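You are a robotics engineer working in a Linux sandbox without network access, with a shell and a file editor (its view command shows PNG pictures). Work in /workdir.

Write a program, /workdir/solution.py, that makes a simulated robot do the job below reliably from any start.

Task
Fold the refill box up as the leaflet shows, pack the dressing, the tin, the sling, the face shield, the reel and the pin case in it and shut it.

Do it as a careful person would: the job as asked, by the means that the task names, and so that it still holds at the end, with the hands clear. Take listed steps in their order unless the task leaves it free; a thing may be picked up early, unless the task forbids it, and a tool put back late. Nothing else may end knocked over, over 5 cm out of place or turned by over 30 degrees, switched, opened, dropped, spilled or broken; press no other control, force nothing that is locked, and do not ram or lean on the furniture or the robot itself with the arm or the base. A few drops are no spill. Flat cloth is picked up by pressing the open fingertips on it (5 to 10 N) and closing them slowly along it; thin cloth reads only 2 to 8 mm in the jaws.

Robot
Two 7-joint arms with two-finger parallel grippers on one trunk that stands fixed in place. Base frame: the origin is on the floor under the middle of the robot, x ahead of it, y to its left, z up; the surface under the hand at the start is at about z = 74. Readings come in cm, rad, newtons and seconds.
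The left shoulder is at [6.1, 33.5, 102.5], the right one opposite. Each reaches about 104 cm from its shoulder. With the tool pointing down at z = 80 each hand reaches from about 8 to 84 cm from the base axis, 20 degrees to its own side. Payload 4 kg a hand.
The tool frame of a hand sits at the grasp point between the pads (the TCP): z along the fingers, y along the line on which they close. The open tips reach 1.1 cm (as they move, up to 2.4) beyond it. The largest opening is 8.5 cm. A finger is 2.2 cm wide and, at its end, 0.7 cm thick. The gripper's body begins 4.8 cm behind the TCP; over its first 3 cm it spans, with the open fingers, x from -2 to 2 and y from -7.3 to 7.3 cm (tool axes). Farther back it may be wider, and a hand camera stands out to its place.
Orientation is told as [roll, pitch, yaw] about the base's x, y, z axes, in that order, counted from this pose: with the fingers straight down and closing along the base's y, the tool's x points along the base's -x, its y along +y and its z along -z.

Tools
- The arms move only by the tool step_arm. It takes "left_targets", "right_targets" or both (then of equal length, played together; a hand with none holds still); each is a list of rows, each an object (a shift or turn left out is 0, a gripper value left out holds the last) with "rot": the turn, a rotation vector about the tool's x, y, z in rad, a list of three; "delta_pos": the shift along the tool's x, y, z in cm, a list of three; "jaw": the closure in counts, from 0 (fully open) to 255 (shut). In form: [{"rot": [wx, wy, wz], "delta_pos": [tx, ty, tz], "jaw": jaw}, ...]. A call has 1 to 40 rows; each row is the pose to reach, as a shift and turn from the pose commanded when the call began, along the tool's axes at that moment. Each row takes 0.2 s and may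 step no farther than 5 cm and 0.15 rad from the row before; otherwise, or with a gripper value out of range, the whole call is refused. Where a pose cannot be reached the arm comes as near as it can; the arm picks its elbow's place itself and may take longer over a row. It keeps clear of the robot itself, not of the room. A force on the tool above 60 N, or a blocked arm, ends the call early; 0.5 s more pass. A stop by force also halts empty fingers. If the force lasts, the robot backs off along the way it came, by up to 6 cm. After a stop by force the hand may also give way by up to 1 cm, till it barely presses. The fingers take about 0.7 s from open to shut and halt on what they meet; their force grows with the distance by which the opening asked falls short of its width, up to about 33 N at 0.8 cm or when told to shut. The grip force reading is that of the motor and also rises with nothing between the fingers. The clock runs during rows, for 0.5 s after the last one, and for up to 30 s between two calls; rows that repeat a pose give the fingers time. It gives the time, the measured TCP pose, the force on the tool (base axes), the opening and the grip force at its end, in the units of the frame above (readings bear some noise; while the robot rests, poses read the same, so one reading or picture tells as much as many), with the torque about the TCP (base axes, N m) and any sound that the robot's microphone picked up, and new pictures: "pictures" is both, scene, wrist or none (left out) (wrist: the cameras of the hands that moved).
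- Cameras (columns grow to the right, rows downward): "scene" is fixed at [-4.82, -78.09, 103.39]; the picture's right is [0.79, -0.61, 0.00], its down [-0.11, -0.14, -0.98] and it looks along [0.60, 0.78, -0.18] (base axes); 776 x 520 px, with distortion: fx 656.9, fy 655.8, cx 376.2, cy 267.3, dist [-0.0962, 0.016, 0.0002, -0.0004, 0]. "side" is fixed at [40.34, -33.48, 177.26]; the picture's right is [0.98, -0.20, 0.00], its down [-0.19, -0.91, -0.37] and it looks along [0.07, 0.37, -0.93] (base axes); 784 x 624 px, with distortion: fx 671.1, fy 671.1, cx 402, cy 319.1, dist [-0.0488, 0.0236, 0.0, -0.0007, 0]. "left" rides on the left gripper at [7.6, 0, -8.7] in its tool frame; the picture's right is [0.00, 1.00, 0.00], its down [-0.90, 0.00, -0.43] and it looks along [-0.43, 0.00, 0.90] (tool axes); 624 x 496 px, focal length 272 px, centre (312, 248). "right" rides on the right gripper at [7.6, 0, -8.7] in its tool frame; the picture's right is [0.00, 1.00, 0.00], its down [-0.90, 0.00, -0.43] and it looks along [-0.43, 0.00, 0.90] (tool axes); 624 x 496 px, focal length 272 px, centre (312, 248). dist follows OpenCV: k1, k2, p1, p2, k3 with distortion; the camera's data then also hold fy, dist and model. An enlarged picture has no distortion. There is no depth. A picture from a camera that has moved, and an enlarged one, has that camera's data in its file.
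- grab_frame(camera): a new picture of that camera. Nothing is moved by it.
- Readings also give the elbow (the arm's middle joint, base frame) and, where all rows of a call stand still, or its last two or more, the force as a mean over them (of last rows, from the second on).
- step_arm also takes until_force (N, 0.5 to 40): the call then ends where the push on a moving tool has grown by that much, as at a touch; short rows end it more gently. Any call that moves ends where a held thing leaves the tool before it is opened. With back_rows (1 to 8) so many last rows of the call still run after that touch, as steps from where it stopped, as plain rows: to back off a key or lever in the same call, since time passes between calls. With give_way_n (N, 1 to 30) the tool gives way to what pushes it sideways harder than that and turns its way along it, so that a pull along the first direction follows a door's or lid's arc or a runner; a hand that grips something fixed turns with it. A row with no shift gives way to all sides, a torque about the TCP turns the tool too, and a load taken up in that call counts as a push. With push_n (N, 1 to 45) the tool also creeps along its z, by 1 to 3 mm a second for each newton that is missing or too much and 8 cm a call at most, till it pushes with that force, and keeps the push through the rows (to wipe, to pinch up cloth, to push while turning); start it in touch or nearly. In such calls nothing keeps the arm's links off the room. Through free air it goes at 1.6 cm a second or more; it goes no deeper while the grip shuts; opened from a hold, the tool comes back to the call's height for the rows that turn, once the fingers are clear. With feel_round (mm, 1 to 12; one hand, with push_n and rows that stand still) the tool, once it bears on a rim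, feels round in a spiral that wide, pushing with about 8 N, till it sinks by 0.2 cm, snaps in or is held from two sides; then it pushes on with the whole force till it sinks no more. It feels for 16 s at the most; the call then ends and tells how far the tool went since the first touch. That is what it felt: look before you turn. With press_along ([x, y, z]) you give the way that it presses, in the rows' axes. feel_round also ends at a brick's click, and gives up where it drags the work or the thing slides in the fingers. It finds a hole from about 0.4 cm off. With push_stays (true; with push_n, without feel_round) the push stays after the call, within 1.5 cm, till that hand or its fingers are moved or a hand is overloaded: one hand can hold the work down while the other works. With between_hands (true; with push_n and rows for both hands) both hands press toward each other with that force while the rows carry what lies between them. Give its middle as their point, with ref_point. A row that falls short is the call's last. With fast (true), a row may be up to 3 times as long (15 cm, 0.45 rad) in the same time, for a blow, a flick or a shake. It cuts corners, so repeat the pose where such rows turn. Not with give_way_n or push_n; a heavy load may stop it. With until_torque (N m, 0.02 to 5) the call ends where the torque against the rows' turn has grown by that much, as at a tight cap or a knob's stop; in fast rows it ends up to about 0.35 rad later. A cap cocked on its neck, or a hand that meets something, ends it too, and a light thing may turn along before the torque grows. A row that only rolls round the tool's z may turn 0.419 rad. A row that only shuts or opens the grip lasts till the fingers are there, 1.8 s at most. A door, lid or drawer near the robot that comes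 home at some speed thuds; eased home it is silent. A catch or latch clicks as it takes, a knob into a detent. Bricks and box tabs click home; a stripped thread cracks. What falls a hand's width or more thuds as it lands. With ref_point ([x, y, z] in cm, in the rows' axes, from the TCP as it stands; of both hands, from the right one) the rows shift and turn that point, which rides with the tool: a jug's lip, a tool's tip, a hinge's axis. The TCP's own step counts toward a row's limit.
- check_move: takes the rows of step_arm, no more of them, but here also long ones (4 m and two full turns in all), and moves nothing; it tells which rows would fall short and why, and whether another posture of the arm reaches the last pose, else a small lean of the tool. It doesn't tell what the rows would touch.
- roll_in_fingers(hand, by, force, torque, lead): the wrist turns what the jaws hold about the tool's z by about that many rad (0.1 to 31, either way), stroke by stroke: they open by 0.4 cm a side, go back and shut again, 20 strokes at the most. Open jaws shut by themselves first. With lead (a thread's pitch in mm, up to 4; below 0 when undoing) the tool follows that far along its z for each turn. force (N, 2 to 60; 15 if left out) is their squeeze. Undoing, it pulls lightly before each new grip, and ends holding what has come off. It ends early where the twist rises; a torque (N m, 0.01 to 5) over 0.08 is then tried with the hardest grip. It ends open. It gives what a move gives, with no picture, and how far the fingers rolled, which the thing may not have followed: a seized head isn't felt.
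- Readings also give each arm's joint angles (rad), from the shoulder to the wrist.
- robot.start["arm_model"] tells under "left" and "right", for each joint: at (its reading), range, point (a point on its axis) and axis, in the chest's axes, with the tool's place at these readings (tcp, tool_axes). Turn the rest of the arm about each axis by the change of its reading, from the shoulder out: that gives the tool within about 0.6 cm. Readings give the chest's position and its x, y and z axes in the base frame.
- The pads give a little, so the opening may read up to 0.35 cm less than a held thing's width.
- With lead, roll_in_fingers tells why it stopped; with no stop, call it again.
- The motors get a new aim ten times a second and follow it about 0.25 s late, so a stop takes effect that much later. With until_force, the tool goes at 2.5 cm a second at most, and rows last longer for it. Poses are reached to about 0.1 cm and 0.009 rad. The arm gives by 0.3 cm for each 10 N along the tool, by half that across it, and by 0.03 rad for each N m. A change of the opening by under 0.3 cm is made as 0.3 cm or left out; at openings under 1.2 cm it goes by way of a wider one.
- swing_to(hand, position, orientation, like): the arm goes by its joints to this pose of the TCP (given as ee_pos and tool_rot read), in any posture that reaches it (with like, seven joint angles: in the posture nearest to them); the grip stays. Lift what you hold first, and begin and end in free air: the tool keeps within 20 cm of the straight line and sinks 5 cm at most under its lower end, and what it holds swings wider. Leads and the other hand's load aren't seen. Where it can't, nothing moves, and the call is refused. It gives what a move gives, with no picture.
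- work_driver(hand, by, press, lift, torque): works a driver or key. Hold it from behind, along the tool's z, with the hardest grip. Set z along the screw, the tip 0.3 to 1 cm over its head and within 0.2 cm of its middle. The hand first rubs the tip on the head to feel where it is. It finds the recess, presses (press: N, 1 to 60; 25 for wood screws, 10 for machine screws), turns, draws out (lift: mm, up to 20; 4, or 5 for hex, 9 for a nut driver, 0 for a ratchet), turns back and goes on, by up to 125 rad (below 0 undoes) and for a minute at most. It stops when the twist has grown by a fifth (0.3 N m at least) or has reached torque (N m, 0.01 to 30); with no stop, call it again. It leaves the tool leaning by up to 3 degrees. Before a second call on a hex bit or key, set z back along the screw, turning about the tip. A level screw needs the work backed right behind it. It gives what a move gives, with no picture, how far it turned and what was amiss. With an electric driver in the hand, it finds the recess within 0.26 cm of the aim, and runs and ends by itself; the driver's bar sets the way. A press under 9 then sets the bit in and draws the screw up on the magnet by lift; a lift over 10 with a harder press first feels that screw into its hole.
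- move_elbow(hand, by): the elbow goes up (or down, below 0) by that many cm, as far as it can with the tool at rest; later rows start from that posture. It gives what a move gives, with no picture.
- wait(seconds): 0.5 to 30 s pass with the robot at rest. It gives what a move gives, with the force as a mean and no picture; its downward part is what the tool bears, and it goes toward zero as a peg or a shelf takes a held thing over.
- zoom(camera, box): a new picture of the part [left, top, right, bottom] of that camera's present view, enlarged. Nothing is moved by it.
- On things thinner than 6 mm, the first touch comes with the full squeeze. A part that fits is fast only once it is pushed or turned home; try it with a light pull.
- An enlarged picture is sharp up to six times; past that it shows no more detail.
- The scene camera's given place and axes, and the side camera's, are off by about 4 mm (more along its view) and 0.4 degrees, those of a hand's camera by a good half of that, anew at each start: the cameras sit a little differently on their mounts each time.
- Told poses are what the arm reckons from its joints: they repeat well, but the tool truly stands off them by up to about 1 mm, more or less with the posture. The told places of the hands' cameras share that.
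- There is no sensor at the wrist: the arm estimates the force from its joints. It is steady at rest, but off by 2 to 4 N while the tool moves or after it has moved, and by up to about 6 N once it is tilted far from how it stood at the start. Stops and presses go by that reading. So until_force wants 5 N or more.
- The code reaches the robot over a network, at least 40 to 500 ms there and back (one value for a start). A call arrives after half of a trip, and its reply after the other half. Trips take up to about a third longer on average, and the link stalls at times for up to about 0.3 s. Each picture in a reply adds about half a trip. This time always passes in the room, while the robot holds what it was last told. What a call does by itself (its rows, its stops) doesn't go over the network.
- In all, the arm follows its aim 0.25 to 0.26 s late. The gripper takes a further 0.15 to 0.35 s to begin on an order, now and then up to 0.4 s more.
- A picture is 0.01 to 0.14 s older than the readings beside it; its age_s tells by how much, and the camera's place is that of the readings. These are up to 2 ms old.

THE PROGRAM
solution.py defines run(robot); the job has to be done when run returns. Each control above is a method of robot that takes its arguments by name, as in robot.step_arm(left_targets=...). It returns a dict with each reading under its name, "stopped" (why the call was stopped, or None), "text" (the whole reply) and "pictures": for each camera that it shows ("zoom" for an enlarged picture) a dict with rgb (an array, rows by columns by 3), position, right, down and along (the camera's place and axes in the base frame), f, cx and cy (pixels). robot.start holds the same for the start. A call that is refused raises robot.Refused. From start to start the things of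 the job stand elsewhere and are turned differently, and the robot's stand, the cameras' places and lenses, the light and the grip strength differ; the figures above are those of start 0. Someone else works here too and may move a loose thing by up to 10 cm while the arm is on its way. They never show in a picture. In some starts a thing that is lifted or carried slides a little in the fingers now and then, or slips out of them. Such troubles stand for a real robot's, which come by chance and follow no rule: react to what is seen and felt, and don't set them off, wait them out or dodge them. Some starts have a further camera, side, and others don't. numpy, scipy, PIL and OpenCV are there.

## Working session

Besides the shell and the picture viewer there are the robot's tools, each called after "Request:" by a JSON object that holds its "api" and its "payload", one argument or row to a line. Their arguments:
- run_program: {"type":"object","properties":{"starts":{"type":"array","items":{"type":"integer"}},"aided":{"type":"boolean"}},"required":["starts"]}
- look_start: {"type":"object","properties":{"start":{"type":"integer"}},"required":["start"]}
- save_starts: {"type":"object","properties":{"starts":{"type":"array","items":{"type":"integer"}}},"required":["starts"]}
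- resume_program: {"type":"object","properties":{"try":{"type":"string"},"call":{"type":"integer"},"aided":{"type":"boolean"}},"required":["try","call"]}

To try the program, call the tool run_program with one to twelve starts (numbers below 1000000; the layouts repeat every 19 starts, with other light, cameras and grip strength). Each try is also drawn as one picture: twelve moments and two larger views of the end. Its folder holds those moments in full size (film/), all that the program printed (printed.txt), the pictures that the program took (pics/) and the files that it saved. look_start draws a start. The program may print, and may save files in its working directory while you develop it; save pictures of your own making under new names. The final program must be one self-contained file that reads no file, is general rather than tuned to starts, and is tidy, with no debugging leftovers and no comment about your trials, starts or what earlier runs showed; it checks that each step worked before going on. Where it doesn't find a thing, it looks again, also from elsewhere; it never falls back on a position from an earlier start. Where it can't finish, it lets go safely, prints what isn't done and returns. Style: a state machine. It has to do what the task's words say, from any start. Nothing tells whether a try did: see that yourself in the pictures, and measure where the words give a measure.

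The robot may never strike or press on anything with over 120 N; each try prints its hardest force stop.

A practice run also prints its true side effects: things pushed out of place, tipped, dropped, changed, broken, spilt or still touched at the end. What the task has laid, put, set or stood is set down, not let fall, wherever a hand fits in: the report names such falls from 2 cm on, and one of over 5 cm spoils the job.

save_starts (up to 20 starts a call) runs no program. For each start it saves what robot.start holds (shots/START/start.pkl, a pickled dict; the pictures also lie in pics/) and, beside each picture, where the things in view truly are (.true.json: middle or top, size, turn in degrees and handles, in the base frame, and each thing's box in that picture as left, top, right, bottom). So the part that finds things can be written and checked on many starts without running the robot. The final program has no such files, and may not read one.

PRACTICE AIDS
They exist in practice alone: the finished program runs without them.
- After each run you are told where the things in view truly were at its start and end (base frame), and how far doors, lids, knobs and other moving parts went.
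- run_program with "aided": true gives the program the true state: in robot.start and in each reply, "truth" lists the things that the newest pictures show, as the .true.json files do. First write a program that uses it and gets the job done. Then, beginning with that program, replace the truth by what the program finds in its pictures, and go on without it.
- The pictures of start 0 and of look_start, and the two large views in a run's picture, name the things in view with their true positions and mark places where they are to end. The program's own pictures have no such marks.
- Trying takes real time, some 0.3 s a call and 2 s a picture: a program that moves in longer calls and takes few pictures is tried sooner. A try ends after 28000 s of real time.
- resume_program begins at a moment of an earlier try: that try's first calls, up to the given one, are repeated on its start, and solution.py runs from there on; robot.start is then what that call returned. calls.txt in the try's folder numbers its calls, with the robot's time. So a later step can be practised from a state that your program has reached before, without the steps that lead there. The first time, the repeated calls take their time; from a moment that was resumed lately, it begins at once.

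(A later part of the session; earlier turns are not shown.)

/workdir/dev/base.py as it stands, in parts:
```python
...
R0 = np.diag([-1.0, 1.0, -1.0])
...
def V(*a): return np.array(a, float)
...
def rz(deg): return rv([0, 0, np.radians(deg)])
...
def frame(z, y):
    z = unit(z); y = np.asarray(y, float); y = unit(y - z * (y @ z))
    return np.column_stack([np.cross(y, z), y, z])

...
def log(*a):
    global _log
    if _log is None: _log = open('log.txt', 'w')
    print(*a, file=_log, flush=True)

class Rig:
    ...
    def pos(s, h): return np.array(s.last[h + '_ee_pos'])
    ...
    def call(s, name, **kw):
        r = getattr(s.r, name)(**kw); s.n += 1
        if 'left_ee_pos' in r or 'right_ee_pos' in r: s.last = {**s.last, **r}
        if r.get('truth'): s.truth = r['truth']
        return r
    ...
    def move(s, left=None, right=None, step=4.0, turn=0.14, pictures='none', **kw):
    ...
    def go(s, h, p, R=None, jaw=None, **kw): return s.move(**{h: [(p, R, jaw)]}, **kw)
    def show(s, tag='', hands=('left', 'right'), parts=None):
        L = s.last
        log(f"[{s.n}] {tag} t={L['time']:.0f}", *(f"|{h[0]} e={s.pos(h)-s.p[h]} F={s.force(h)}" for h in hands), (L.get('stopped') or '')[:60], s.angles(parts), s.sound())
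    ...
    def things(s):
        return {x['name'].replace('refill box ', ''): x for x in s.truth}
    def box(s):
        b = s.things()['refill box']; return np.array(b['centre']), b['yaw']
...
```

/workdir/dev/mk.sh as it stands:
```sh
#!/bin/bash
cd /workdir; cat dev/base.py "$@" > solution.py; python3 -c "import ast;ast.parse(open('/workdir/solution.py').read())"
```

Request:
{"api": "run_program", "payload": {
  "starts": [0],
  "aided": true
}}

```text
start 0: the program ran to its end; ended at 59 s after 28 calls; force stops 0; side effects: rf is still touched; picture: runs/007_start0/film.png
truly, at the start (base frame, cm): refill box middle [48.3, 12.1, 74.1], turned -80.0 degrees; dressing middle [43.2, -13.2, 75.3], turned 68.0 degrees; refill box inside top [48.4, 12.1, 74.3], turned -80.0 degrees; tin middle [39.4, -21.8, 75.3], turned 61.0 degrees; sling middle [51.1, -16.7, 75.4], turned 71.0 degrees; face shield middle [58.9, -20.1, 75.3], turned 63.0 degrees; reel middle [47.3, -25.3, 75.2], turned 64.0 degrees; pin case middle [55.1, -28.7, 75.2], turned 67.0 degrees; refill box back wall middle [58.2, 13.8, 74.1], turned to -0.0 degrees (shut 90.0, open 0.0); refill box right side middle [50.6, -0.9, 74.1], turned to 0.0 degrees (shut 90.0, open 0.0); refill box right back ear middle [60.5, 0.9, 74.1], turned to 0.0 degrees (shut 90.0, open 0.0); refill box front wall middle [38.3, 10.3, 74.1], turned to -0.0 degrees (shut 90.0, open 0.0); refill box lid middle [67.7, 15.5, 74.1], turned to 0.0 degrees (shut 90.0, open 0.0); refill box left side middle [46.0, 25.0, 74.1], turned to 0.0 degrees (shut 90.0, open 0.0); refill box left back ear middle [55.9, 26.7, 74.1], turned to 0.0 degrees (shut 90.0, open 0.0); refill box wall top middle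 [35.5, 9.8, 74.1], turned to -0.0 degrees (shut 90.0, open 0.0)
truly, at the end (base frame, cm): refill box middle [48.3, 12.0, 74.1], turned -80.0 degrees; dressing middle [43.2, -13.2, 75.3], turned 68.0 degrees; refill box inside top [48.5, 12.0, 74.3], turned -80.0 degrees; tin middle [39.4, -21.8, 75.3], turned 61.0 degrees; sling middle [51.1, -16.7, 75.4], turned 71.0 degrees; face shield middle [58.9, -20.1, 75.3], turned 63.0 degrees; reel middle [47.3, -25.3, 75.2], turned 64.0 degrees; pin case middle [55.1, -28.7, 75.2], turned 67.0 degrees; refill box left side middle [46.0, 24.9, 74.1], turned to 0.0 degrees (shut 90.0, open 0.0); refill box back wall middle [58.3, 13.8, 74.1], turned to 0.0 degrees (shut 90.0, open 0.0); refill box front wall middle [38.3, 10.2, 74.1], turned to -0.0 degrees (shut 90.0, open 0.0); refill box left back ear middle [56.0, 26.6, 74.1], turned to 0.0 degrees (shut 90.0, open 0.0); refill box wall top middle [35.6, 9.7, 74.2], turned to -0.0 degrees (shut 90.0, open 0.0); refill box left front ear middle [36.0, 23.1, 74.2], turned to -0.0 degrees (shut 90.0, open 0.0); refill box inner wall middle [32.9, 9.3, 74.2], turned to -0.0 degrees (shut 90.0, open 0.0); refill box right side middle [50.6, -0.9, 74.2], turned to 0.0 degrees (shut 90.0, open 0.0)
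truly, parts that move: refill box back wall turns from 90 (shut) to 0 (open) degrees: -0 at the start, -0 to -0 on the way, 0 at the end; refill box right side turns from 90 (shut) to 0 (open) degrees: 0 at the start, 0 to 0 on the way, 0 at the end; refill box right back ear turns from 90 (shut) to 0 (open) degrees: 0 at the start, 0 to 0 on the way, 0 at the end; refill box front wall turns from 90 (shut) to 0 (open) degrees: -0 at the start, -0 to -0 on the way, -0 at the end; refill box lid turns from 90 (shut) to 0 (open) degrees: 0 at the start, 0 to 0 on the way, 0 at the end; refill box left side turns from 90 (shut) to 0 (open) degrees: 0 at the start, 0 to 0 on the way, 0 at the end; refill box left back ear turns from 90 (shut) to 0 (open) degrees: 0 at the start, 0 to 0 on the way, 0 at the end; refill box wall top turns from 90 (shut) to 0 (open) degrees: -0 at the start, -0 to -0 on the way, -0 at the end
```

```bash
cd /workdir; d=$(ls -d runs/* | tail -1); cat $d/log.txt;  python3 -c "
import cv2,glob,numpy as np
z=sorted(glob.glob('$d/pics/*zoom.png')); ims=[cv2.convertScaleAbs(cv2.imread(f),alpha=2) for f in z]
cv2.imwrite('tmp/b.png',np.vstack([np.hstack(ims[:2]),np.hstack(ims[2:4])]))"
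```

```text
[1] above t=4 |l e=[-0.05  0.03  0.01] F=[-0.1  2.2 -0.5] |r e=[-0.04  0.03 -0.03] F=[ 0.4 -0.3  0.6]   box=[48.3, 12.1, 74.1],-80,0 
[2] touch L t=6 |l e=[0. 0. 0.] F=[-0.8  0.8  1.4] |r e=[-0.05  0.01  0.  ] F=[ 0.5 -0.7  0.7] stopped in row 1 (left hand): the force on the tool changed   box=[48.3, 12.1, 74.1],-80,0 
[3] press L t=7 |l e=[0. 0. 0.] F=[-4.6  4.2 19.5] |r e=[-0.08  0.01  0.01] F=[ 0.6 -0.6  0.7]   box=[48.3, 12.1, 74.1],-80,0 
[4] touch R t=9 |l e=[ 0.   -0.01  0.  ] F=[-4.7  4.3 19.6] |r e=[0. 0. 0.] F=[ 0.2 -1.4  1.3] stopped in row 1 (right hand): the force on the tool changed  box=[48.3, 12.1, 74.1],-80,0 
0.08445240708614563
[5] in t=10 |r e=[-0.11 -0.06  0.11] F=[-1.9 -2.   4.4]   box=[48.3, 12.1, 74.1],-80,0 
[6] arc 5 t=11 |r e=[ 0.02  0.02 -0.01] F=[ 0.5 -0.7  0.1]   box=[48.3, 12.1, 74.1],-80,0 
[7] arc 10 t=12 |r e=[-0.05 -0.01  0.01] F=[ 0.5  0.  -0.4]   box=[48.3, 12.1, 74.1],-80,0 
[8] arc 20 t=13 |r e=[-0.01 -0.01  0.02] F=[ 0.4 -0.2 -0.7]   box=[48.3, 12.0, 74.1],-80,0 
[9] arc 30 t=14 |r e=[-0.05 -0.   -0.01] F=[-0.6 -0.8 -0.7]   box=[48.3, 12.0, 74.1],-80,0 
[11] arc 45 t=15 |r e=[-0.02  0.01  0.05] F=[ 1.6 -0.9 -0.5]   box=[48.3, 12.0, 74.1],-80,0 
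[12]    back t=17 |r e=[-0.06  0.01 -0.03] F=[-0.7 -1.7 -0.1]   box=[48.3, 12.0, 74.1],-80,0 
[13] arc 60 t=19 |r e=[ 0.01 -0.01  0.  ] F=[ 1.  -1.7  0.2]   box=[48.3, 12.0, 74.1],-80,0 
[14]    back t=21 |r e=[-0.01  0.   -0.  ] F=[ 1.6 -0.9  1.5]   box=[48.3, 12.0, 74.1],-80,0 
[15] arc 75 t=23 |r e=[-0.   -0.01 -0.03] F=[-1.1 -1.8  0.7]   box=[48.3, 12.0, 74.1],-80,0 
[16]    back t=25 |r e=[-0.08 -0.02  0.  ] F=[ 1.6  0.3 -0.1]   box=[48.3, 12.0, 74.1],-80,0 
[17] arc 90 t=28 |r e=[-0.01  0.04 -0.05] F=[-0.8 -1.6 -0.8]   box=[48.3, 12.0, 74.1],-80,0 
[18]    back t=30 |r e=[-0.    0.05 -0.  ] F=[-0.8 -0.9 -0.6]   box=[48.3, 12.0, 74.1],-80,0 
[19] arc 105 t=33 |r e=[-0.03  0.   -0.04] F=[-0.6 -1.6 -0.3]   box=[48.3, 12.0, 74.1],-80,0 
[20]    back t=35 |r e=[-0.03  0.03 -0.04] F=[ 1.  -1.9 -0.4]   box=[48.3, 12.0, 74.1],-80,0 
[21] arc 120 t=38 |r e=[ 0.01  0.02 -0.02] F=[-0.6 -0.8  0. ]   box=[48.3, 12.0, 74.1],-80,0 
[22]    back t=40 |r e=[-0.05  0.03  0.05] F=[ 1.5 -1.2  0.2]   box=[48.3, 12.0, 74.1],-80,0 
[23] wait t=50 |l e=[ 0.03 -0.07  0.  ] F=[-3.7  3.2 19.1] |r e=[-0.03  0.03  0.03] F=[ 1.5 -1.3  0.1]   box=[48.3, 12.0, 74.1],-80,0 
[25] pic t=55 |l e=[ 0.03 -0.07  0.  ] F=[-3.4  3.1 19.1] |r e=[ 0.25 -0.01  0.11] F=[1.1 0.1 0.4]   box=[48.3, 12.0, 74.1],-80,0 
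[27] pic t=59 |l e=[ 0.04 -0.08  0.  ] F=[-3.4  3.2 19.1] |r e=[0.22 0.01 0.1 ] F=[ 0.5 -1.4 -0.3]   box=[48.3, 12.0, 74.1],-80,0 
```

View /workdir/tmp/b.png

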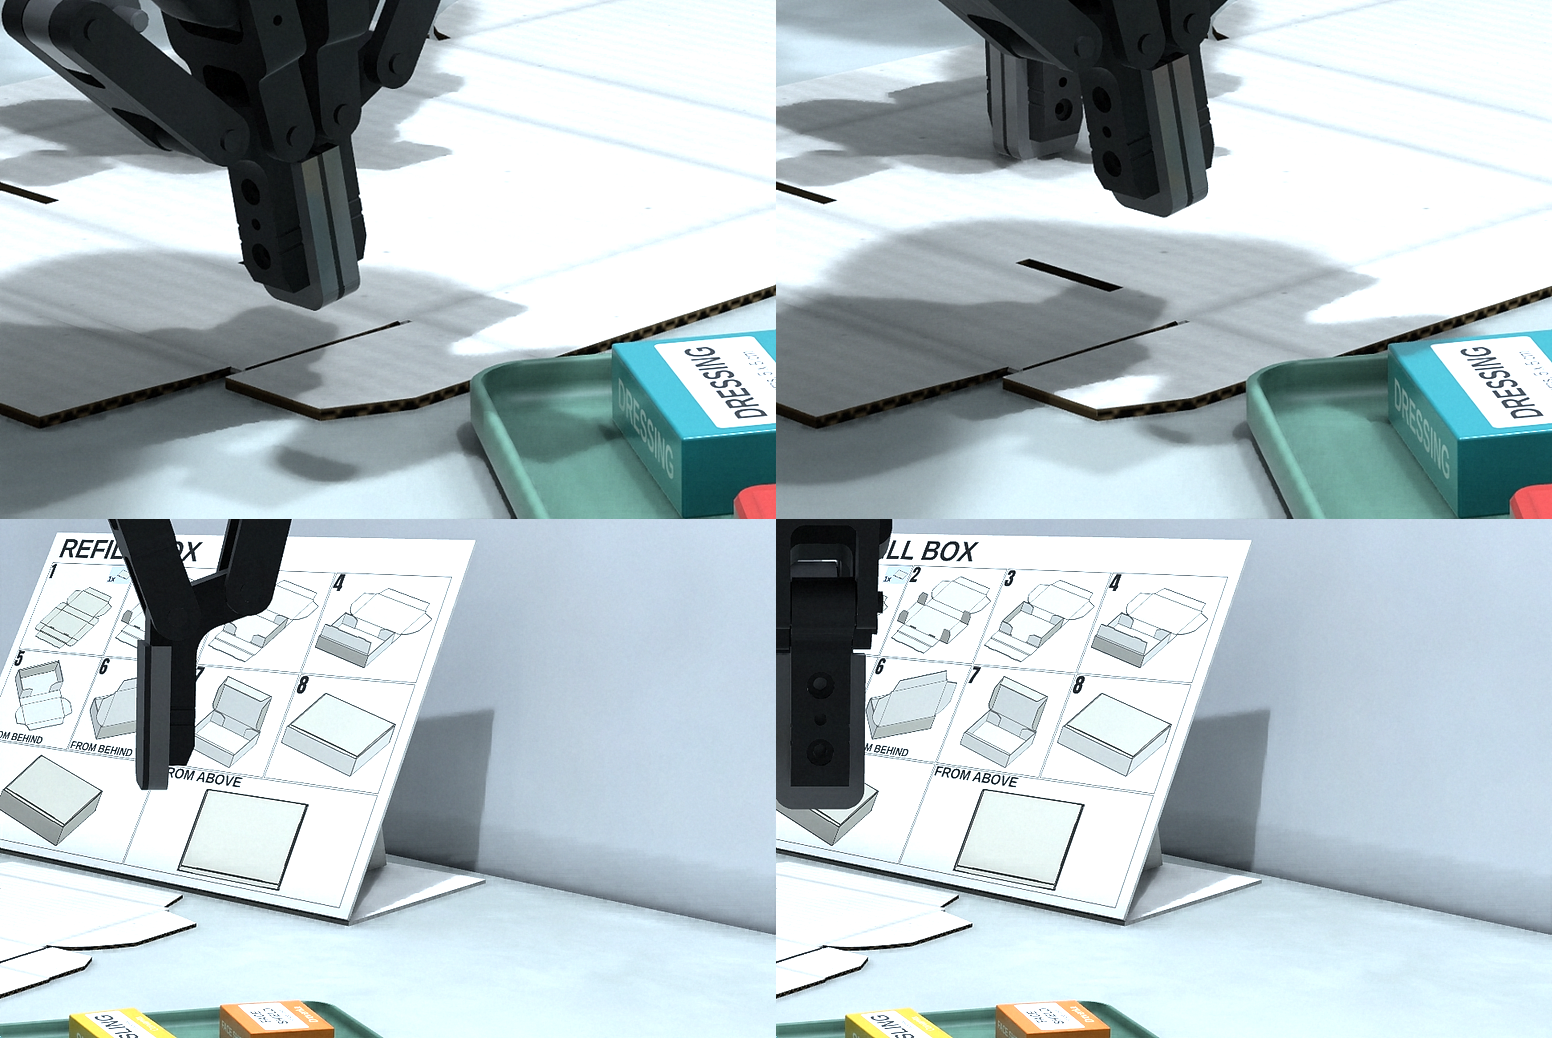

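```bash
cd /workdir; cat > dev/e4.py <<'E'
def run(robot):
    g = Rig(robot)
    c, yaw = g.box(); B = rz(yaw); c[2] = 74.0
    W = lambda x, y, z: c + B @ V(x, y, z)
    RL = rz(yaw + 90) @ R0
    t = np.radians(5)
    RR = B @ frame([0, np.sin(t), -np.cos(t)], [0, -1, 0])
    off = V(0, 4.25, 1.1)
    T = lambda tip, R: (tip - R @ off, R)
    g.move(left=[(W(-4, 0, 10), RL, 255), (W(-4, 0, 3.5), RL)], right=[T(W(13, -14, 18), RR) + (0,), T(W(13, -14, 1), RR)]); g.show('above')
    g.go('left', W(-4, 0, 1.5), until_force=6); g.show('touch L')
    g.move(left=[(g.p['left'], None)] * 5, push_n=20, push_stays=True); g.show('press L')
    g.go('right', *T(W(13, -14, -1), RR), until_force=6); g.show('touch R')
    z0 = (g.pos('right') + RR @ off)[2] - 74 + 0.0; log(z0)
    P = lambda r, a, dz=0: T(W(13, -7.33 - r * np.cos(np.radians(a)), z0 + dz + r * np.sin(np.radians(a))), RR)
    g.move(right=[P(5.5, 0)], step=.5); g.show('in', ['right'])
    for r, a in ((5.45, 5), (5.35, 10), (5.1, 20), (4.8, 30)):
        g.move(right=[P(r, a)], step=0.5); g.show('arc %d' % a, ['right'])
    if g.things()['right front ear']['now'] < 10: return
    for a in (45, 60, 75, 90, 105, 120):
        g.move(right=[P(4.5, b) for b in range(a - 15, a + 1, 5)], step=0.5); g.show('arc %d' % a, ['right'])
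        g.move(right=[P(4.5, b) for b in range(a - 5, max(a - 60, 5), -10)]); g.show('   back', ['right'])
    g.call('wait', seconds=5); g.show('wait')
E
dev/mk.sh dev/e4.py
```

```text
(no output)
```

Request:
{"api": "run_program", "payload": {
  "starts": [0],
  "aided": true
}}

```text
start 0: the program ran to its end; ended at 47 s after 22 calls; force stops 0; side effects: rf is still touched; picture: runs/008_start0/film.png
truly, at the start (base frame, cm): refill box middle [48.3, 12.1, 74.1], turned -80.0 degrees; dressing middle [43.2, -13.2, 75.3], turned 68.0 degrees; refill box inside top [48.4, 12.1, 74.3], turned -80.0 degrees; tin middle [39.4, -21.8, 75.3], turned 61.0 degrees; sling middle [51.1, -16.7, 75.4], turned 71.0 degrees; face shield middle [58.9, -20.1, 75.3], turned 63.0 degrees; reel middle [47.3, -25.3, 75.2], turned 64.0 degrees; pin case middle [55.1, -28.7, 75.2], turned 67.0 degrees; refill box back wall middle [58.2, 13.8, 74.1], turned to -0.0 degrees (shut 90.0, open 0.0); refill box right side middle [50.6, -0.9, 74.1], turned to 0.0 degrees (shut 90.0, open 0.0); refill box right back ear middle [60.5, 0.9, 74.1], turned to 0.0 degrees (shut 90.0, open 0.0); refill box front wall middle [38.3, 10.3, 74.1], turned to -0.0 degrees (shut 90.0, open 0.0); refill box lid middle [67.7, 15.5, 74.1], turned to 0.0 degrees (shut 90.0, open 0.0); refill box left side middle [46.0, 25.0, 74.1], turned to 0.0 degrees (shut 90.0, open 0.0); refill box left back ear middle [55.9, 26.7, 74.1], turned to 0.0 degrees (shut 90.0, open 0.0); refill box wall top middle [35.5, 9.8, 74.1], turned to -0.0 degrees (shut 90.0, open 0.0)
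truly, at the end (base frame, cm): refill box middle [48.8, 12.1, 74.1], turned -78.0 degrees; dressing middle [43.2, -13.2, 75.3], turned 68.0 degrees; refill box inside top [49.0, 12.2, 74.3], turned -78.0 degrees; tin middle [39.4, -21.8, 75.3], turned 61.0 degrees; sling middle [51.1, -16.7, 75.4], turned 71.0 degrees; face shield middle [58.9, -20.1, 75.3], turned 63.0 degrees; reel middle [47.3, -25.3, 75.2], turned 64.0 degrees; pin case middle [55.1, -28.7, 75.2], turned 67.0 degrees; refill box right front ear middle [41.6, -2.9, 74.4], turned to 3.9 degrees (shut 90.0, open 0.0); refill box right side middle [51.6, -0.7, 74.2], turned to 1.0 degrees (shut 90.0, open 0.0); refill box left side middle [46.0, 24.9, 74.2], turned to 0.0 degrees (shut 90.0, open 0.0); refill box back wall middle [58.7, 14.3, 74.2], turned to 0.0 degrees (shut 90.0, open 0.0); refill box front wall middle [38.9, 10.0, 74.2], turned to 0.0 degrees (shut 90.0, open 0.0); refill box wall top middle [36.2, 9.4, 74.2], turned to -0.0 degrees (shut 90.0, open 0.0); refill box left back ear middle [55.9, 27.1, 74.2], turned to 0.0 degrees (shut 90.0, open 0.0); refill box left front ear middle [36.0, 22.7, 74.2], turned to 0.0 degrees (shut 90.0, open 0.0)
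truly, parts that move: refill box back wall turns from 90 (shut) to 0 (open) degrees: -0 at the start, -0 to -0 on the way, 0 at the end; refill box right side turns from 90 (shut) to 0 (open) degrees: 0 at the start, 0 to 1.3 on the way, 1 at the end; refill box right back ear turns from 90 (shut) to 0 (open) degrees: 0 at the start, 0 to 0 on the way, 0 at the end; refill box front wall turns from 90 (shut) to 0 (open) degrees: -0 at the start, -0 to -0 on the way, 0 at the end; refill box lid turns from 90 (shut) to 0 (open) degrees: 0 at the start, 0 to 0 on the way, 0 at the end; refill box left side turns from 90 (shut) to 0 (open) degrees: 0 at the start, 0 to 0 on the way, 0 at the end; refill box left back ear turns from 90 (shut) to 0 (open) degrees: 0 at the start, 0 to 0 on the way, 0 at the end; refill box wall top turns from 90 (shut) to 0 (open) degrees: -0 at the start, -0 to -0 on the way, -0 at the end
```

```bash
cd /workdir; d=$(ls -d runs/* | tail -1); cat $d/log.txt
```

```text
[1] above t=4 |l e=[-0.09 -0.01  0.06] F=[-0.7  2.1 -0.3] |r e=[ 0.01 -0.05 -0.01] F=[0.8 0.1 0.4]   box=[48.3, 12.1, 74.1],-80,0 
[2] touch L t=6 |l e=[0. 0. 0.] F=[-1.2  0.4  1.1] |r e=[ 0.   -0.03  0.03] F=[ 0.6 -0.1  0.1] stopped in row 1 (left hand): the force on the tool changed   box=[48.3, 12.1, 74.1],-80,0 
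[3] press L t=7 |l e=[0. 0. 0.] F=[-5.8  2.8 19.6] |r e=[-0.02 -0.04  0.04] F=[ 0.6 -0.1  0.3]   box=[48.3, 12.1, 74.1],-80,0 
[4] touch R t=9 |l e=[0. 0. 0.] F=[-5.9  2.8 19.6] |r e=[0. 0. 0.] F=[-0.4 -1.5  2.2] stopped in row 1 (right hand): the force on the tool changed  box=[48.3, 12.1, 74.1],-80,0 
-0.006226074578478347
[5] in t=10 |r e=[-0.19 -0.1  -0.01] F=[-4.7 -2.   1.7]   box=[48.4, 12.0, 74.1],-79,0 
[6] arc 5 t=11 |r e=[-0.21 -0.11 -0.09] F=[-2.7 -1.5  0.3]  RFE=4 box=[48.4, 12.0, 74.1],-79,0 
[7] arc 10 t=12 |r e=[-0.24 -0.14 -0.06] F=[-2.8 -1.2  0. ]  RFE=8 box=[48.5, 12.0, 74.1],-79,0 
[8] arc 20 t=13 |r e=[-0.27 -0.24 -0.11] F=[-4.4 -3.  -0.1]  RFE=16 box=[48.6, 12.1, 74.1],-79,0 
[9] arc 30 t=14 |r e=[-0.31 -0.25 -0.1 ] F=[-5.8 -3.6  1. ]  RFE=22 RS=1 box=[48.8, 12.1, 74.1],-78,0 
[10] arc 45 t=15 |r e=[ 0.04 -0.09  0.03] F=[ 1.8 -0.5 -0.3]  RFE=5 RS=1 box=[48.8, 12.1, 74.1],-78,0 
[11]    back t=16 |r e=[-0.02 -0.07 -0.05] F=[-0.4 -1.8  0.3]  RFE=4 RS=1 box=[48.8, 12.1, 74.1],-78,0 
[12] arc 60 t=19 |r e=[ 0.04 -0.04 -0.03] F=[ 0.8 -1.7 -0.2]  RFE=4 RS=1 box=[48.8, 12.1, 74.1],-78,0 
[13]    back t=21 |r e=[0.04 0.07 0.01] F=[ 0.3 -1.7  0.1]  RFE=4 RS=1 box=[48.8, 12.1, 74.1],-78,0 
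[14] arc 75 t=25 |r e=[ 0.    0.01 -0.07] F=[ 0.  -2.   1.7]  RFE=4 RS=1 box=[48.8, 12.1, 74.1],-78,0 
[15]    back t=26 |r e=[-0.03  0.04 -0.02] F=[ 1.2 -0.8  1.2]  RFE=4 RS=1 box=[48.8, 12.1, 74.1],-78,0 
[16] arc 90 t=30 |r e=[-0.   -0.07 -0.08] F=[-0.5 -0.5  0.4]  RFE=4 RS=1 box=[48.8, 12.1, 74.1],-78,0 
[17]    back t=31 |r e=[-0.03 -0.03 -0.03] F=[1.4 0.1 1.3]  RFE=4 RS=1 box=[48.8, 12.1, 74.1],-78,0 
[18] arc 105 t=34 |r e=[-0.01 -0.01 -0.01] F=[-0.5 -1.1  0.5]  RFE=4 RS=1 box=[48.8, 12.1, 74.1],-78,0 
[19]    back t=36 |r e=[-0.03 -0.01  0.03] F=[0.5 0.  0.5]  RFE=4 RS=1 box=[48.8, 12.1, 74.1],-78,0 
[20] arc 120 t=39 |r e=[ 0.05 -0.05 -0.03] F=[ 0.8  0.1 -0.2]  RFE=4 RS=1 box=[48.8, 12.1, 74.1],-78,0 
[21]    back t=41 |r e=[-0.   -0.02  0.01] F=[ 0.3 -0.3  0. ]  RFE=4 RS=1 box=[48.8, 12.1, 74.1],-78,0 
[22] wait t=46 |l e=[ 0.36 -0.02 -0.04] F=[-0.2  3.2 20.2] |r e=[-0.   -0.05 -0.02] F=[ 0.6 -0.2  0. ]  RFE=4 RS=1 box=[48.8, 12.1, 74.1],-78,0 
```

```bash
cd /workdir; cat > dev/sheet.py <<'E'
import sys,glob,cv2,numpy as np
d=sys.argv[1] if len(sys.argv)>1 and sys.argv[1]!='-' else sorted(glob.glob('/workdir/runs/*'))[-1]
pat=sys.argv[2] if len(sys.argv)>2 else 'pics/*zoom.png'
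cols=int(sys.argv[3]) if len(sys.argv)>3 else 3
w=int(sys.argv[4]) if len(sys.argv)>4 else 520
fs=sorted(glob.glob(d+'/'+pat))
if len(sys.argv)>5: fs=eval('fs['+sys.argv[5]+']')
ims=[]
for f in fs:
    im=cv2.imread(f); im=cv2.convertScaleAbs(im,alpha=min(2.5,215/np.percentile(im,97)))
    im=cv2.resize(im,(w,int(w*im.shape[0]/im.shape[1])),interpolation=cv2.INTER_AREA); cv2.putText(im,f.split('/')[-1][:-4],(3,14),0,.5,(0,0,255),1); ims.append(im)
H=max(i.shape[0] for i in ims); ims=[np.pad(i,((0,H-i.shape[0]),(0,0),(0,0))) for i in ims]
while len(ims)%cols: ims.append(ims[0]*0)
cv2.imwrite('/workdir/tmp/b.png',np.vstack([np.hstack(ims[i:i+cols]) for i in range(0,len(ims),cols)]))
E
cat >> dev/base.py <<'E'

def project(c, P):
    d = np.asarray(P, float) - c['position']; z = d @ c['along']
    x = d @ c['right'] / z; y = d @ c['down'] / z
    if 'dist' in c:
        k1, k2 = c['dist'][:2]; r = x * x + y * y; f = 1 + k1 * r + k2 * r * r; x, y = x * f, y * f
    return np.stack([c['f'] * x + c['cx'], c.get('fy', c['f']) * y + c['cy']], -1)
def snap(g, P, half=65, cam='scene'):
    if not hasattr(g, 'cams'): g.cams = {}
    if cam not in g.cams: g.cams[cam] = (g.r.start.get('pictures') or {}).get(cam) or g.call('grab_frame', camera=cam)['pictures'][cam]
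    c = g.cams[cam]; u, v = project(c, P); H, Wd = c['rgb'].shape[:2]; hv = half * H / Wd
    u = np.clip(u, half, Wd - half); v = np.clip(v, hv, H - hv)
    g.call('zoom', camera=cam, box=[int(u - half), int(v - hv), int(u + half), int(v + hv)])
E
cat > dev/e4.py <<'E'
def run(robot):
    g = Rig(robot)
    c, yaw = g.box(); B = rz(yaw); c[2] = 74.0
    W = lambda x, y, z: c + B @ V(x, y, z)
    RL = B @ frame([0.25, -.25, -1], [1, 0, 0]); RL = B @ frame([0, -.35, -1], [-1, 0, 0])
    t = np.radians(4)
    RR = B @ frame([0, np.sin(t), -np.cos(t)], [0, -1, 0])
    off = V(0, 4.25, 1.1)
    T = lambda tip, R: (tip - R @ off, R)
    g.move(left=[(W(9, 10, 10), RL, 0), (W(9, 10, 2.5), RL)], right=[T(W(13, -14, 18), RR) + (0,), T(W(13, -14, 1), RR)]); g.show('above')
    g.go('left', W(9, 10, 0), until_force=6); g.show('touch L')
    g.move(left=[(g.p['left'], None)] * 5, push_n=25, push_stays=True); g.show('press L')
    g.go('right', *T(W(13, -14, -1), RR), until_force=6); g.show('touch R')
    z0 = (g.pos('right') + RR @ off)[2] - 74 + 0.0; log(z0)
    P = lambda r, a, dz=0: T(W(13, -7.33 - r * np.cos(np.radians(a)), z0 + dz + r * np.sin(np.radians(a))), RR)
    g.move(right=[P(5.5, 0)], step=.5); g.show('in')
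    snap(g, W(13, -10, 2))
    for a in range(10, 91, 10):
        g.move(right=[P(5.45, a - 5), P(5.45, a)], step=0.5); g.show('arc %d' % a)
        if a in (20, 40, 60): snap(g, W(13, -10, 2))
        if g.things()['right front ear']['now'] < a - 25: break
    g.move(right=[P(7, a), P(7, 45)]); g.show('off')
E
dev/mk.sh dev/e4.py
```

```text
(no output)
```

Request:
{"api": "run_program", "payload": {
  "starts": [0],
  "aided": true
}}

```text
start 0: the program ran to its end; ended at 22 s after 19 calls; force stops 0; side effects: rf back is still touched; rf right back ear is still touched; picture: runs/009_start0/film.png
truly, at the start (base frame, cm): refill box middle [48.3, 12.1, 74.1], turned -80.0 degrees; dressing middle [43.2, -13.2, 75.3], turned 68.0 degrees; refill box inside top [48.4, 12.1, 74.3], turned -80.0 degrees; tin middle [39.4, -21.8, 75.3], turned 61.0 degrees; sling middle [51.1, -16.7, 75.4], turned 71.0 degrees; face shield middle [58.9, -20.1, 75.3], turned 63.0 degrees; reel middle [47.3, -25.3, 75.2], turned 64.0 degrees; pin case middle [55.1, -28.7, 75.2], turned 67.0 degrees; refill box back wall middle [58.2, 13.8, 74.1], turned to -0.0 degrees (shut 90.0, open 0.0); refill box right side middle [50.6, -0.9, 74.1], turned to 0.0 degrees (shut 90.0, open 0.0); refill box right back ear middle [60.5, 0.9, 74.1], turned to 0.0 degrees (shut 90.0, open 0.0); refill box front wall middle [38.3, 10.3, 74.1], turned to -0.0 degrees (shut 90.0, open 0.0); refill box lid middle [67.7, 15.5, 74.1], turned to 0.0 degrees (shut 90.0, open 0.0); refill box left side middle [46.0, 25.0, 74.1], turned to 0.0 degrees (shut 90.0, open 0.0); refill box left back ear middle [55.9, 26.7, 74.1], turned to 0.0 degrees (shut 90.0, open 0.0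); refill box wall top middle [35.5, 9.8, 74.1], turned to -0.0 degrees (shut 90.0, open 0.0)
truly, at the end (base frame, cm): refill box middle [48.3, 12.0, 74.2], turned -80.0 degrees; dressing middle [43.2, -13.2, 75.3], turned 68.0 degrees; refill box inside top [48.4, 12.1, 74.3], turned -80.0 degrees; tin middle [39.4, -21.8, 75.3], turned 61.0 degrees; sling middle [51.1, -16.7, 75.4], turned 71.0 degrees; face shield middle [58.9, -20.1, 75.3], turned 63.0 degrees; reel middle [47.3, -25.3, 75.2], turned 64.0 degrees; pin case middle [55.1, -28.7, 75.2], turned 67.0 degrees; refill box right front ear middle [41.3, -2.5, 76.2], turned to 43.9 degrees (shut 90.0, open 0.0); refill box right back ear middle [60.5, 0.9, 74.1], turned to -0.0 degrees (shut 90.0, open 0.0); refill box back wall middle [58.2, 13.8, 74.1], turned to -0.0 degrees (shut 90.0, open 0.0); refill box right side middle [50.6, -0.9, 74.1], turned to -0.0 degrees (shut 90.0, open 0.0); refill box right lid wing middle [70.1, 3.7, 74.2], turned to 0.0 degrees (shut 90.0, open 0.0); refill box lid middle [67.7, 15.5, 74.2], turned to 0.0 degrees (shut 90.0, open 0.0); refill box front wall middle [38.3, 10.2, 74.2], turned to -0.0 degrees (shut 90.0, open 0.0); refill box wall top middle [35.6, 9.7, 74.2], turned to -0.0 degrees (shut 90.0, open 0.0)
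truly, parts that move: refill box back wall turns from 90 (shut) to 0 (open) degrees: -0 at the start, -0 to 0.1 on the way, -0 at the end; refill box right side turns from 90 (shut) to 0 (open) degrees: 0 at the start, 0 to 0 on the way, -0 at the end; refill box right back ear turns from 90 (shut) to 0 (open) degrees: 0 at the start, 0 to 0.1 on the way, -0 at the end; refill box front wall turns from 90 (shut) to 0 (open) degrees: -0 at the start, -0 to -0 on the way, -0 at the end; refill box lid turns from 90 (shut) to 0 (open) degrees: 0 at the start, 0 to 0 on the way, 0 at the end; refill box left side turns from 90 (shut) to 0 (open) degrees: 0 at the start, 0 to 0 on the way, 0 at the end; refill box left back ear turns from 90 (shut) to 0 (open) degrees: 0 at the start, 0 to 0 on the way, 0 at the end; refill box wall top turns from 90 (shut) to 0 (open) degrees: -0 at the start, -0 to -0 on the way, -0 at the end
```

```bash
cd /workdir; d=$(ls -d runs/* | tail -1); cat $d/log.txt; python3 dev/sheet.py - 'pics/*zoom.png' 2 600
```

```text
[1] above t=4 |l e=[-0.02  0.05  0.04] F=[-1.3  2.  -1.4] |r e=[-0.07 -0.03 -0.04] F=[0.5 0.  0.6]   box=[48.3, 12.1, 74.1],-80,0 
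[2] touch L t=6 |l e=[0. 0. 0.] F=[-1.3  1.2  1. ] |r e=[-0.07  0.02  0.04] F=[0.7 0.  0.6] stopped in row 1 (left hand): the force on the tool changed   box=[48.3, 12.1, 74.2],-80,0 
[3] press L t=7 |l e=[0. 0. 0.] F=[-1.8  7.  25.1] |r e=[-0.11  0.02  0.05] F=[0.7 0.  0.6]   box=[48.3, 12.0, 74.2],-80,0 
[4] touch R t=9 |l e=[0. 0. 0.] F=[-2.1  7.4 26.5] |r e=[0. 0. 0.] F=[ 0.1 -1.6  1.9] stopped in row 1 (right hand): the force on the tool changed  box=[48.3, 12.0, 74.2],-80,0 
0.01621453130165662
[5] in t=10 |l e=[0. 0. 0.] F=[-2.1  7.3 26.4] |r e=[-0.36 -0.   -0.05] F=[-6.1 -1.6  2. ]   box=[48.3, 12.0, 74.2],-80,0 
[7] arc 10 t=11 |l e=[ 0.01 -0.01  0.  ] F=[-1.9  7.1 26.2] |r e=[-0.43 -0.04 -0.13] F=[-6.  -1.6  0.8]  RFE=8 box=[48.3, 12.0, 74.2],-80,0 
[8] arc 20 t=12 |l e=[ 0.01 -0.01  0.  ] F=[-1.8  7.1 26.1] |r e=[-0.46 -0.02 -0.08] F=[-4.8 -1.8  1.9]  RFE=18 box=[48.3, 12.0, 74.2],-80,0 
[10] arc 30 t=13 |l e=[ 0.01 -0.01  0.  ] F=[-1.7  7.2 26.2] |r e=[-0.45 -0.04 -0.04] F=[-6.5 -1.4  1.7]  RFE=27 box=[48.3, 12.0, 74.1],-80,0 
[11] arc 40 t=14 |l e=[ 0.01 -0.01  0.  ] F=[-1.7  7.1 26.2] |r e=[-0.5  -0.03 -0.  ] F=[-6.8 -2.9  3. ]  RFE=37 box=[48.3, 12.0, 74.1],-80,0 
[13] arc 50 t=15 |l e=[ 0.01 -0.01  0.  ] F=[-1.6  6.9 26.2] |r e=[-0.43 -0.04  0.14] F=[-4.8 -3.3  5.4]  RFE=47 box=[48.3, 12.0, 74.1],-80,0 
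[14] arc 60 t=16 |l e=[ 0.01 -0.01 -0.01] F=[-1.7  7.  26.1] |r e=[-0.35 -0.01  0.28] F=[-6.1 -3.8  7.6]  RFE=58 box=[48.3, 12.0, 74.1],-80,0 
[16] arc 70 t=18 |l e=[ 0.01 -0.01 -0.01] F=[-1.8  7.  26.2] |r e=[-0.24  0.02  0.37] F=[-4.6 -2.9  9.1]  RFE=68 box=[48.3, 12.0, 74.1],-80,0 
[17] arc 80 t=19 |l e=[ 0.01 -0.02 -0.01] F=[-1.7  7.  26.2] |r e=[0.   0.06 0.32] F=[-0.4 -2.   5.2]  RFE=84 box=[48.3, 12.0, 74.1],-80,0 
[18] arc 90 t=20 |l e=[ 0.01 -0.02 -0.01] F=[-2.   7.  26.2] |r e=[-0.08 -0.02  0.  ] F=[ 0.1 -1.7 -1.2]  RFE=90 box=[48.3, 12.0, 74.2],-80,0 
[19] off t=22 |l e=[ 0.01 -0.02 -0.01] F=[-1.9  6.9 26.3] |r e=[ 0.06  0.07 -0.07] F=[ 0.5 -1.   0.5]  RFE=44 box=[48.3, 12.0, 74.2],-80,0 
```

View /workdir/tmp/b.png

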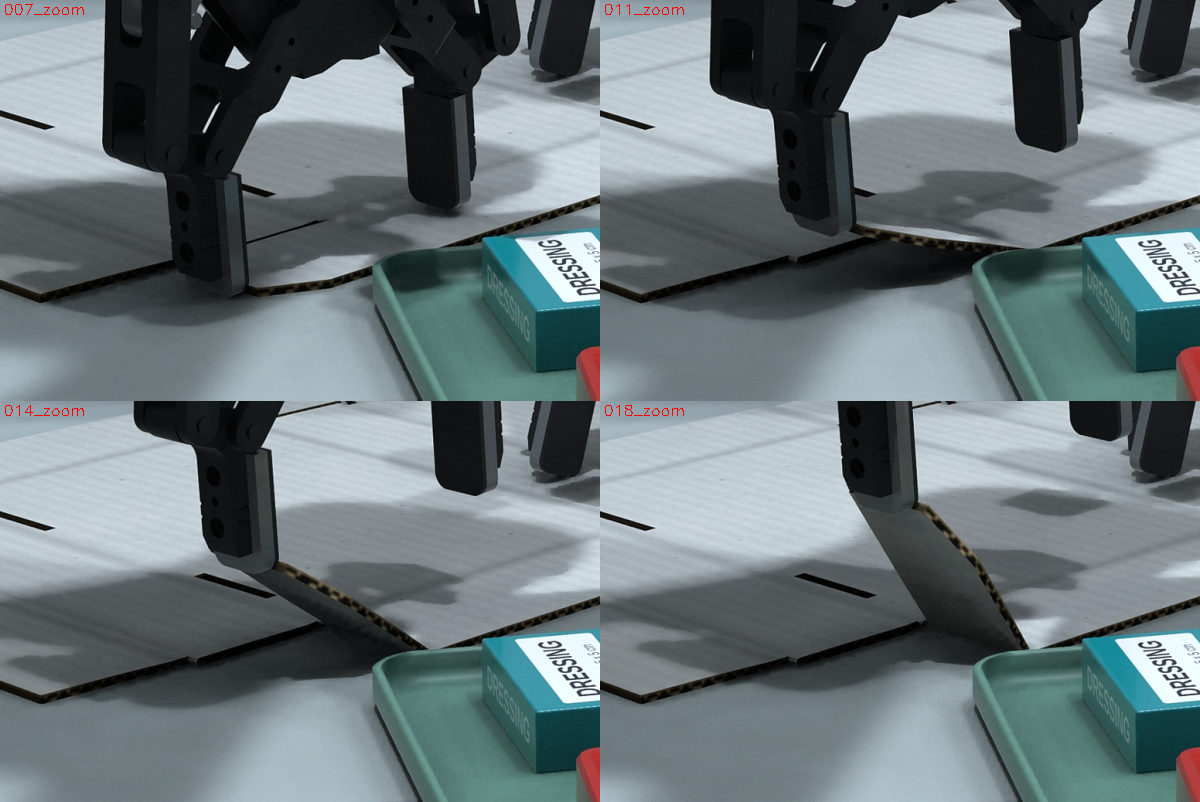

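```bash
cd /workdir; tail -2 runs/009_start0/calls.txt; cat > dev/e5.py <<'E'
def run(robot):
    g = Rig(robot)
    c, yaw = V(48.3, 12.05, 74), -79.8; B = rz(yaw)
    W = lambda x, y, z: c + B @ V(x, y, z)
    RR = B @ frame([0, .1, -1], [0, -1, 0])
    off = V(0, -.75, 2.39)
    T = lambda tip, R: (tip - R @ off, R)
    P = lambda r, a: T(W(13, -7.33 - r * np.cos(np.radians(a)) - .15 * np.sin(np.radians(a)), .15 + r * np.sin(np.radians(a)) - .15 * np.cos(np.radians(a))), RR)
    g.call('wait', seconds=4); g.show('wait', [])
    g.move(right=[P(9, 50) + (255,), P(9, 20), P(8, 15), P(4.8, 15)]); g.show('under', [])
    for a in (90, 105, 120, 135, 150, 165):
        g.move(right=[P(4.8, b) for b in range(max(30, a - 75), a + 1, 15)], step=2); g.show('arc %d' % a, ['right'])
        g.move(right=[P(4.8, b) for b in range(a - 15, max(a - 76, 25), -15)]); g.show('   back', [])
    g.call('wait', seconds=5); g.show('wait', [])
E
dev/mk.sh dev/e5.py
```

```text
18 19.8 s step_arm
19 21.7 s step_arm
```

Request:
{"api": "resume_program", "payload": {
  "try": "runs/009_start0",
  "call": 19,
  "aided": true
}}

```text
start 0: the program ran to its end; ended at 55 s after 15 calls; force stops 0; side effects: rf back is still touched; rf right back ear is still touched; rf right front ear is still touched; picture: runs/010_start0/film.png
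truly, at the start (base frame, cm): refill box middle [48.3, 12.1, 74.1], turned -80.0 degrees; dressing middle [43.2, -13.2, 75.3], turned 68.0 degrees; refill box inside top [48.4, 12.1, 74.3], turned -80.0 degrees; tin middle [39.4, -21.8, 75.3], turned 61.0 degrees; sling middle [51.1, -16.7, 75.4], turned 71.0 degrees; face shield middle [58.9, -20.1, 75.3], turned 63.0 degrees; reel middle [47.3, -25.3, 75.2], turned 64.0 degrees; pin case middle [55.1, -28.7, 75.2], turned 67.0 degrees; refill box back wall middle [58.2, 13.8, 74.1], turned to -0.0 degrees (shut 90.0, open 0.0); refill box right side middle [50.6, -0.9, 74.1], turned to 0.0 degrees (shut 90.0, open 0.0); refill box right back ear middle [60.5, 0.9, 74.1], turned to 0.0 degrees (shut 90.0, open 0.0); refill box front wall middle [38.3, 10.3, 74.1], turned to -0.0 degrees (shut 90.0, open 0.0); refill box lid middle [67.7, 15.5, 74.1], turned to 0.0 degrees (shut 90.0, open 0.0); refill box left side middle [46.0, 25.0, 74.1], turned to 0.0 degrees (shut 90.0, open 0.0); refill box left back ear middle [55.9, 26.7, 74.1], turned to 0.0 degrees (shut 90.0, open 0.0); refill box wall top middle [35.5, 9.8, 74.1], turned to -0.0 degrees (shut 90.0, open 0.0)
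truly, at the end (base frame, cm): refill box middle [48.3, 12.0, 74.2], turned -80.0 degrees; dressing middle [43.2, -13.2, 75.3], turned 68.0 degrees; refill box inside top [48.4, 12.1, 74.3], turned -80.0 degrees; tin middle [39.4, -21.8, 75.3], turned 61.0 degrees; sling middle [51.1, -16.7, 75.4], turned 71.0 degrees; face shield middle [58.9, -20.1, 75.3], turned 63.0 degrees; reel middle [47.3, -25.3, 75.2], turned 64.0 degrees; pin case middle [55.1, -28.7, 75.2], turned 67.0 degrees; refill box right back ear middle [60.5, 0.9, 74.1], turned to -0.0 degrees (shut 90.0, open 0.0); refill box right front ear middle [43.6, -2.1, 77.1], turned to 93.3 degrees (shut 90.0, open 0.0); refill box back wall middle [58.2, 13.8, 74.1], turned to -0.0 degrees (shut 90.0, open 0.0); refill box right lid wing middle [70.1, 3.7, 74.2], turned to 0.0 degrees (shut 90.0, open 0.0); refill box right side middle [50.6, -0.9, 74.1], turned to -0.0 degrees (shut 90.0, open 0.0); refill box lid middle [67.7, 15.5, 74.2], turned to 0.0 degrees (shut 90.0, open 0.0); refill box front wall middle [38.3, 10.2, 74.2], turned to -0.0 degrees (shut 90.0, open 0.0); refill box wall top middle [35.6, 9.7, 74.2], turned to 0.0 degrees (shut 90.0, open 0.0)
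truly, parts that move: refill box back wall turns from 90 (shut) to 0 (open) degrees: -0 at the start, -0 to 0.1 on the way, -0 at the end; refill box right side turns from 90 (shut) to 0 (open) degrees: 0 at the start, 0 to 0 on the way, -0 at the end; refill box right back ear turns from 90 (shut) to 0 (open) degrees: 0 at the start, 0 to 0.1 on the way, -0 at the end; refill box front wall turns from 90 (shut) to 0 (open) degrees: -0 at the start, -0 to -0 on the way, -0 at the end; refill box lid turns from 90 (shut) to 0 (open) degrees: 0 at the start, 0 to 0 on the way, 0 at the end; refill box left side turns from 90 (shut) to 0 (open) degrees: 0 at the start, 0 to 0 on the way, 0 at the end; refill box left back ear turns from 90 (shut) to 0 (open) degrees: 0 at the start, 0 to 0 on the way, 0 at the end; refill box wall top turns from 90 (shut) to 0 (open) degrees: -0 at the start, -0 to -0 on the way, 0 at the end
```

```bash
cd /workdir; d=$(ls -d runs/* | tail -1); cat $d/log.txt
```

```text
[1] wait t=26  RFE=44 box=[48.3, 12.0, 74.2],-80,0 
[2] under t=28  RFE=44 box=[48.3, 12.0, 74.2],-80,0 
[3] arc 90 t=30 |r e=[0.01 0.   0.04] F=[-1.2 -1.4 -1. ]  RFE=94 box=[48.3, 12.0, 74.2],-80,0 
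[4]    back t=31  RFE=49 box=[48.3, 12.0, 74.2],-80,0 
[5] arc 105 t=33 |r e=[-0.08 -0.03  0.01] F=[ 0.  -1.2  0.5]  RFE=105 box=[48.3, 12.0, 74.2],-80,0 
[6]    back t=35  RFE=52 box=[48.3, 12.0, 74.2],-80,0 
[7] arc 120 t=37 |r e=[-0.05 -0.02  0.04] F=[-0.1  0.4  0. ]  RFE=118 box=[48.3, 12.0, 74.2],-80,0 
[8]    back t=38  RFE=59 box=[48.3, 12.0, 74.2],-80,0 
[9] arc 135 t=40 |r e=[0.   0.   0.01] F=[ 1.3 -1.4  0.8]  RFE=132 box=[48.3, 12.0, 74.2],-80,0 
[10]    back t=42  RFE=70 box=[48.3, 12.0, 74.2],-80,0 
[11] arc 150 t=44 |r e=[-0.02  0.05 -0.03] F=[ 0.8 -0.3  0.7]  RFE=148 box=[48.3, 12.0, 74.2],-80,0 
[12]    back t=45  RFE=81 box=[48.3, 12.0, 74.2],-80,0 
[13] arc 165 t=47 |r e=[0.02 0.03 0.06] F=[ 0.2 -0.7  0.1]  RFE=164 box=[48.3, 12.0, 74.2],-80,0 
[14]    back t=49  RFE=93 box=[48.3, 12.0, 74.2],-80,0 
[15] wait t=55  RFE=93 box=[48.3, 12.0, 74.2],-80,0 
```

```bash
cd /workdir; cat > dev/e5.py <<'E'
def run(robot):
    g = Rig(robot)
    c, yaw = V(48.3, 12.05, 74), -79.8; B = rz(yaw)
    W = lambda x, y, z: c + B @ V(x, y, z)
    RR = B @ frame([0, .1, -1], [0, -1, 0])
    def P(r, a, s=1):
        tip = W(13, -7.33 - r * np.cos(np.radians(a)) - s * .15 * np.sin(np.radians(a)), .15 + r * np.sin(np.radians(a)) - s * .15 * np.cos(np.radians(a)))
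        return tip - RR @ V(0, -.75 * s, 2.39), RR
    g.move(right=[P(9, 50) + (255,), P(9, 20), P(8, 15), P(4.8, 15)]); g.show('under', [])
    for hold in (1, 15):
        g.move(right=[P(4.8, b) for b in (30, 60, 75, 87)]); g.call('wait', seconds=hold); g.show('hold %d' % hold, [])
        g.move(right=[P(4.8, b) for b in (70, 50, 30)]); g.show('   back', [])
    g.move(right=[P(4.8, b) for b in (60, 90, 120, 150, 175)]); g.show('175', [])
    g.move(right=[P(4.8, b) for b in (150, 120, 90, 70)]); g.show('   back', [])
    g.move(right=[P(7.5, 70), P(7.5, 100), P(8, 135), P(4.8, 135, -1)]); g.show('other side', [])
    for a in (60, 30, 5):
        g.move(right=[P(4.8, b, -1) for b in (100, 80, a)]); g.show('to %d' % a, [])
        g.move(right=[P(4.8, b, -1) for b in (a + 20, 90, 115)]); g.show('   back', [])
E
dev/mk.sh dev/e5.py
```

```text
(no output)
```

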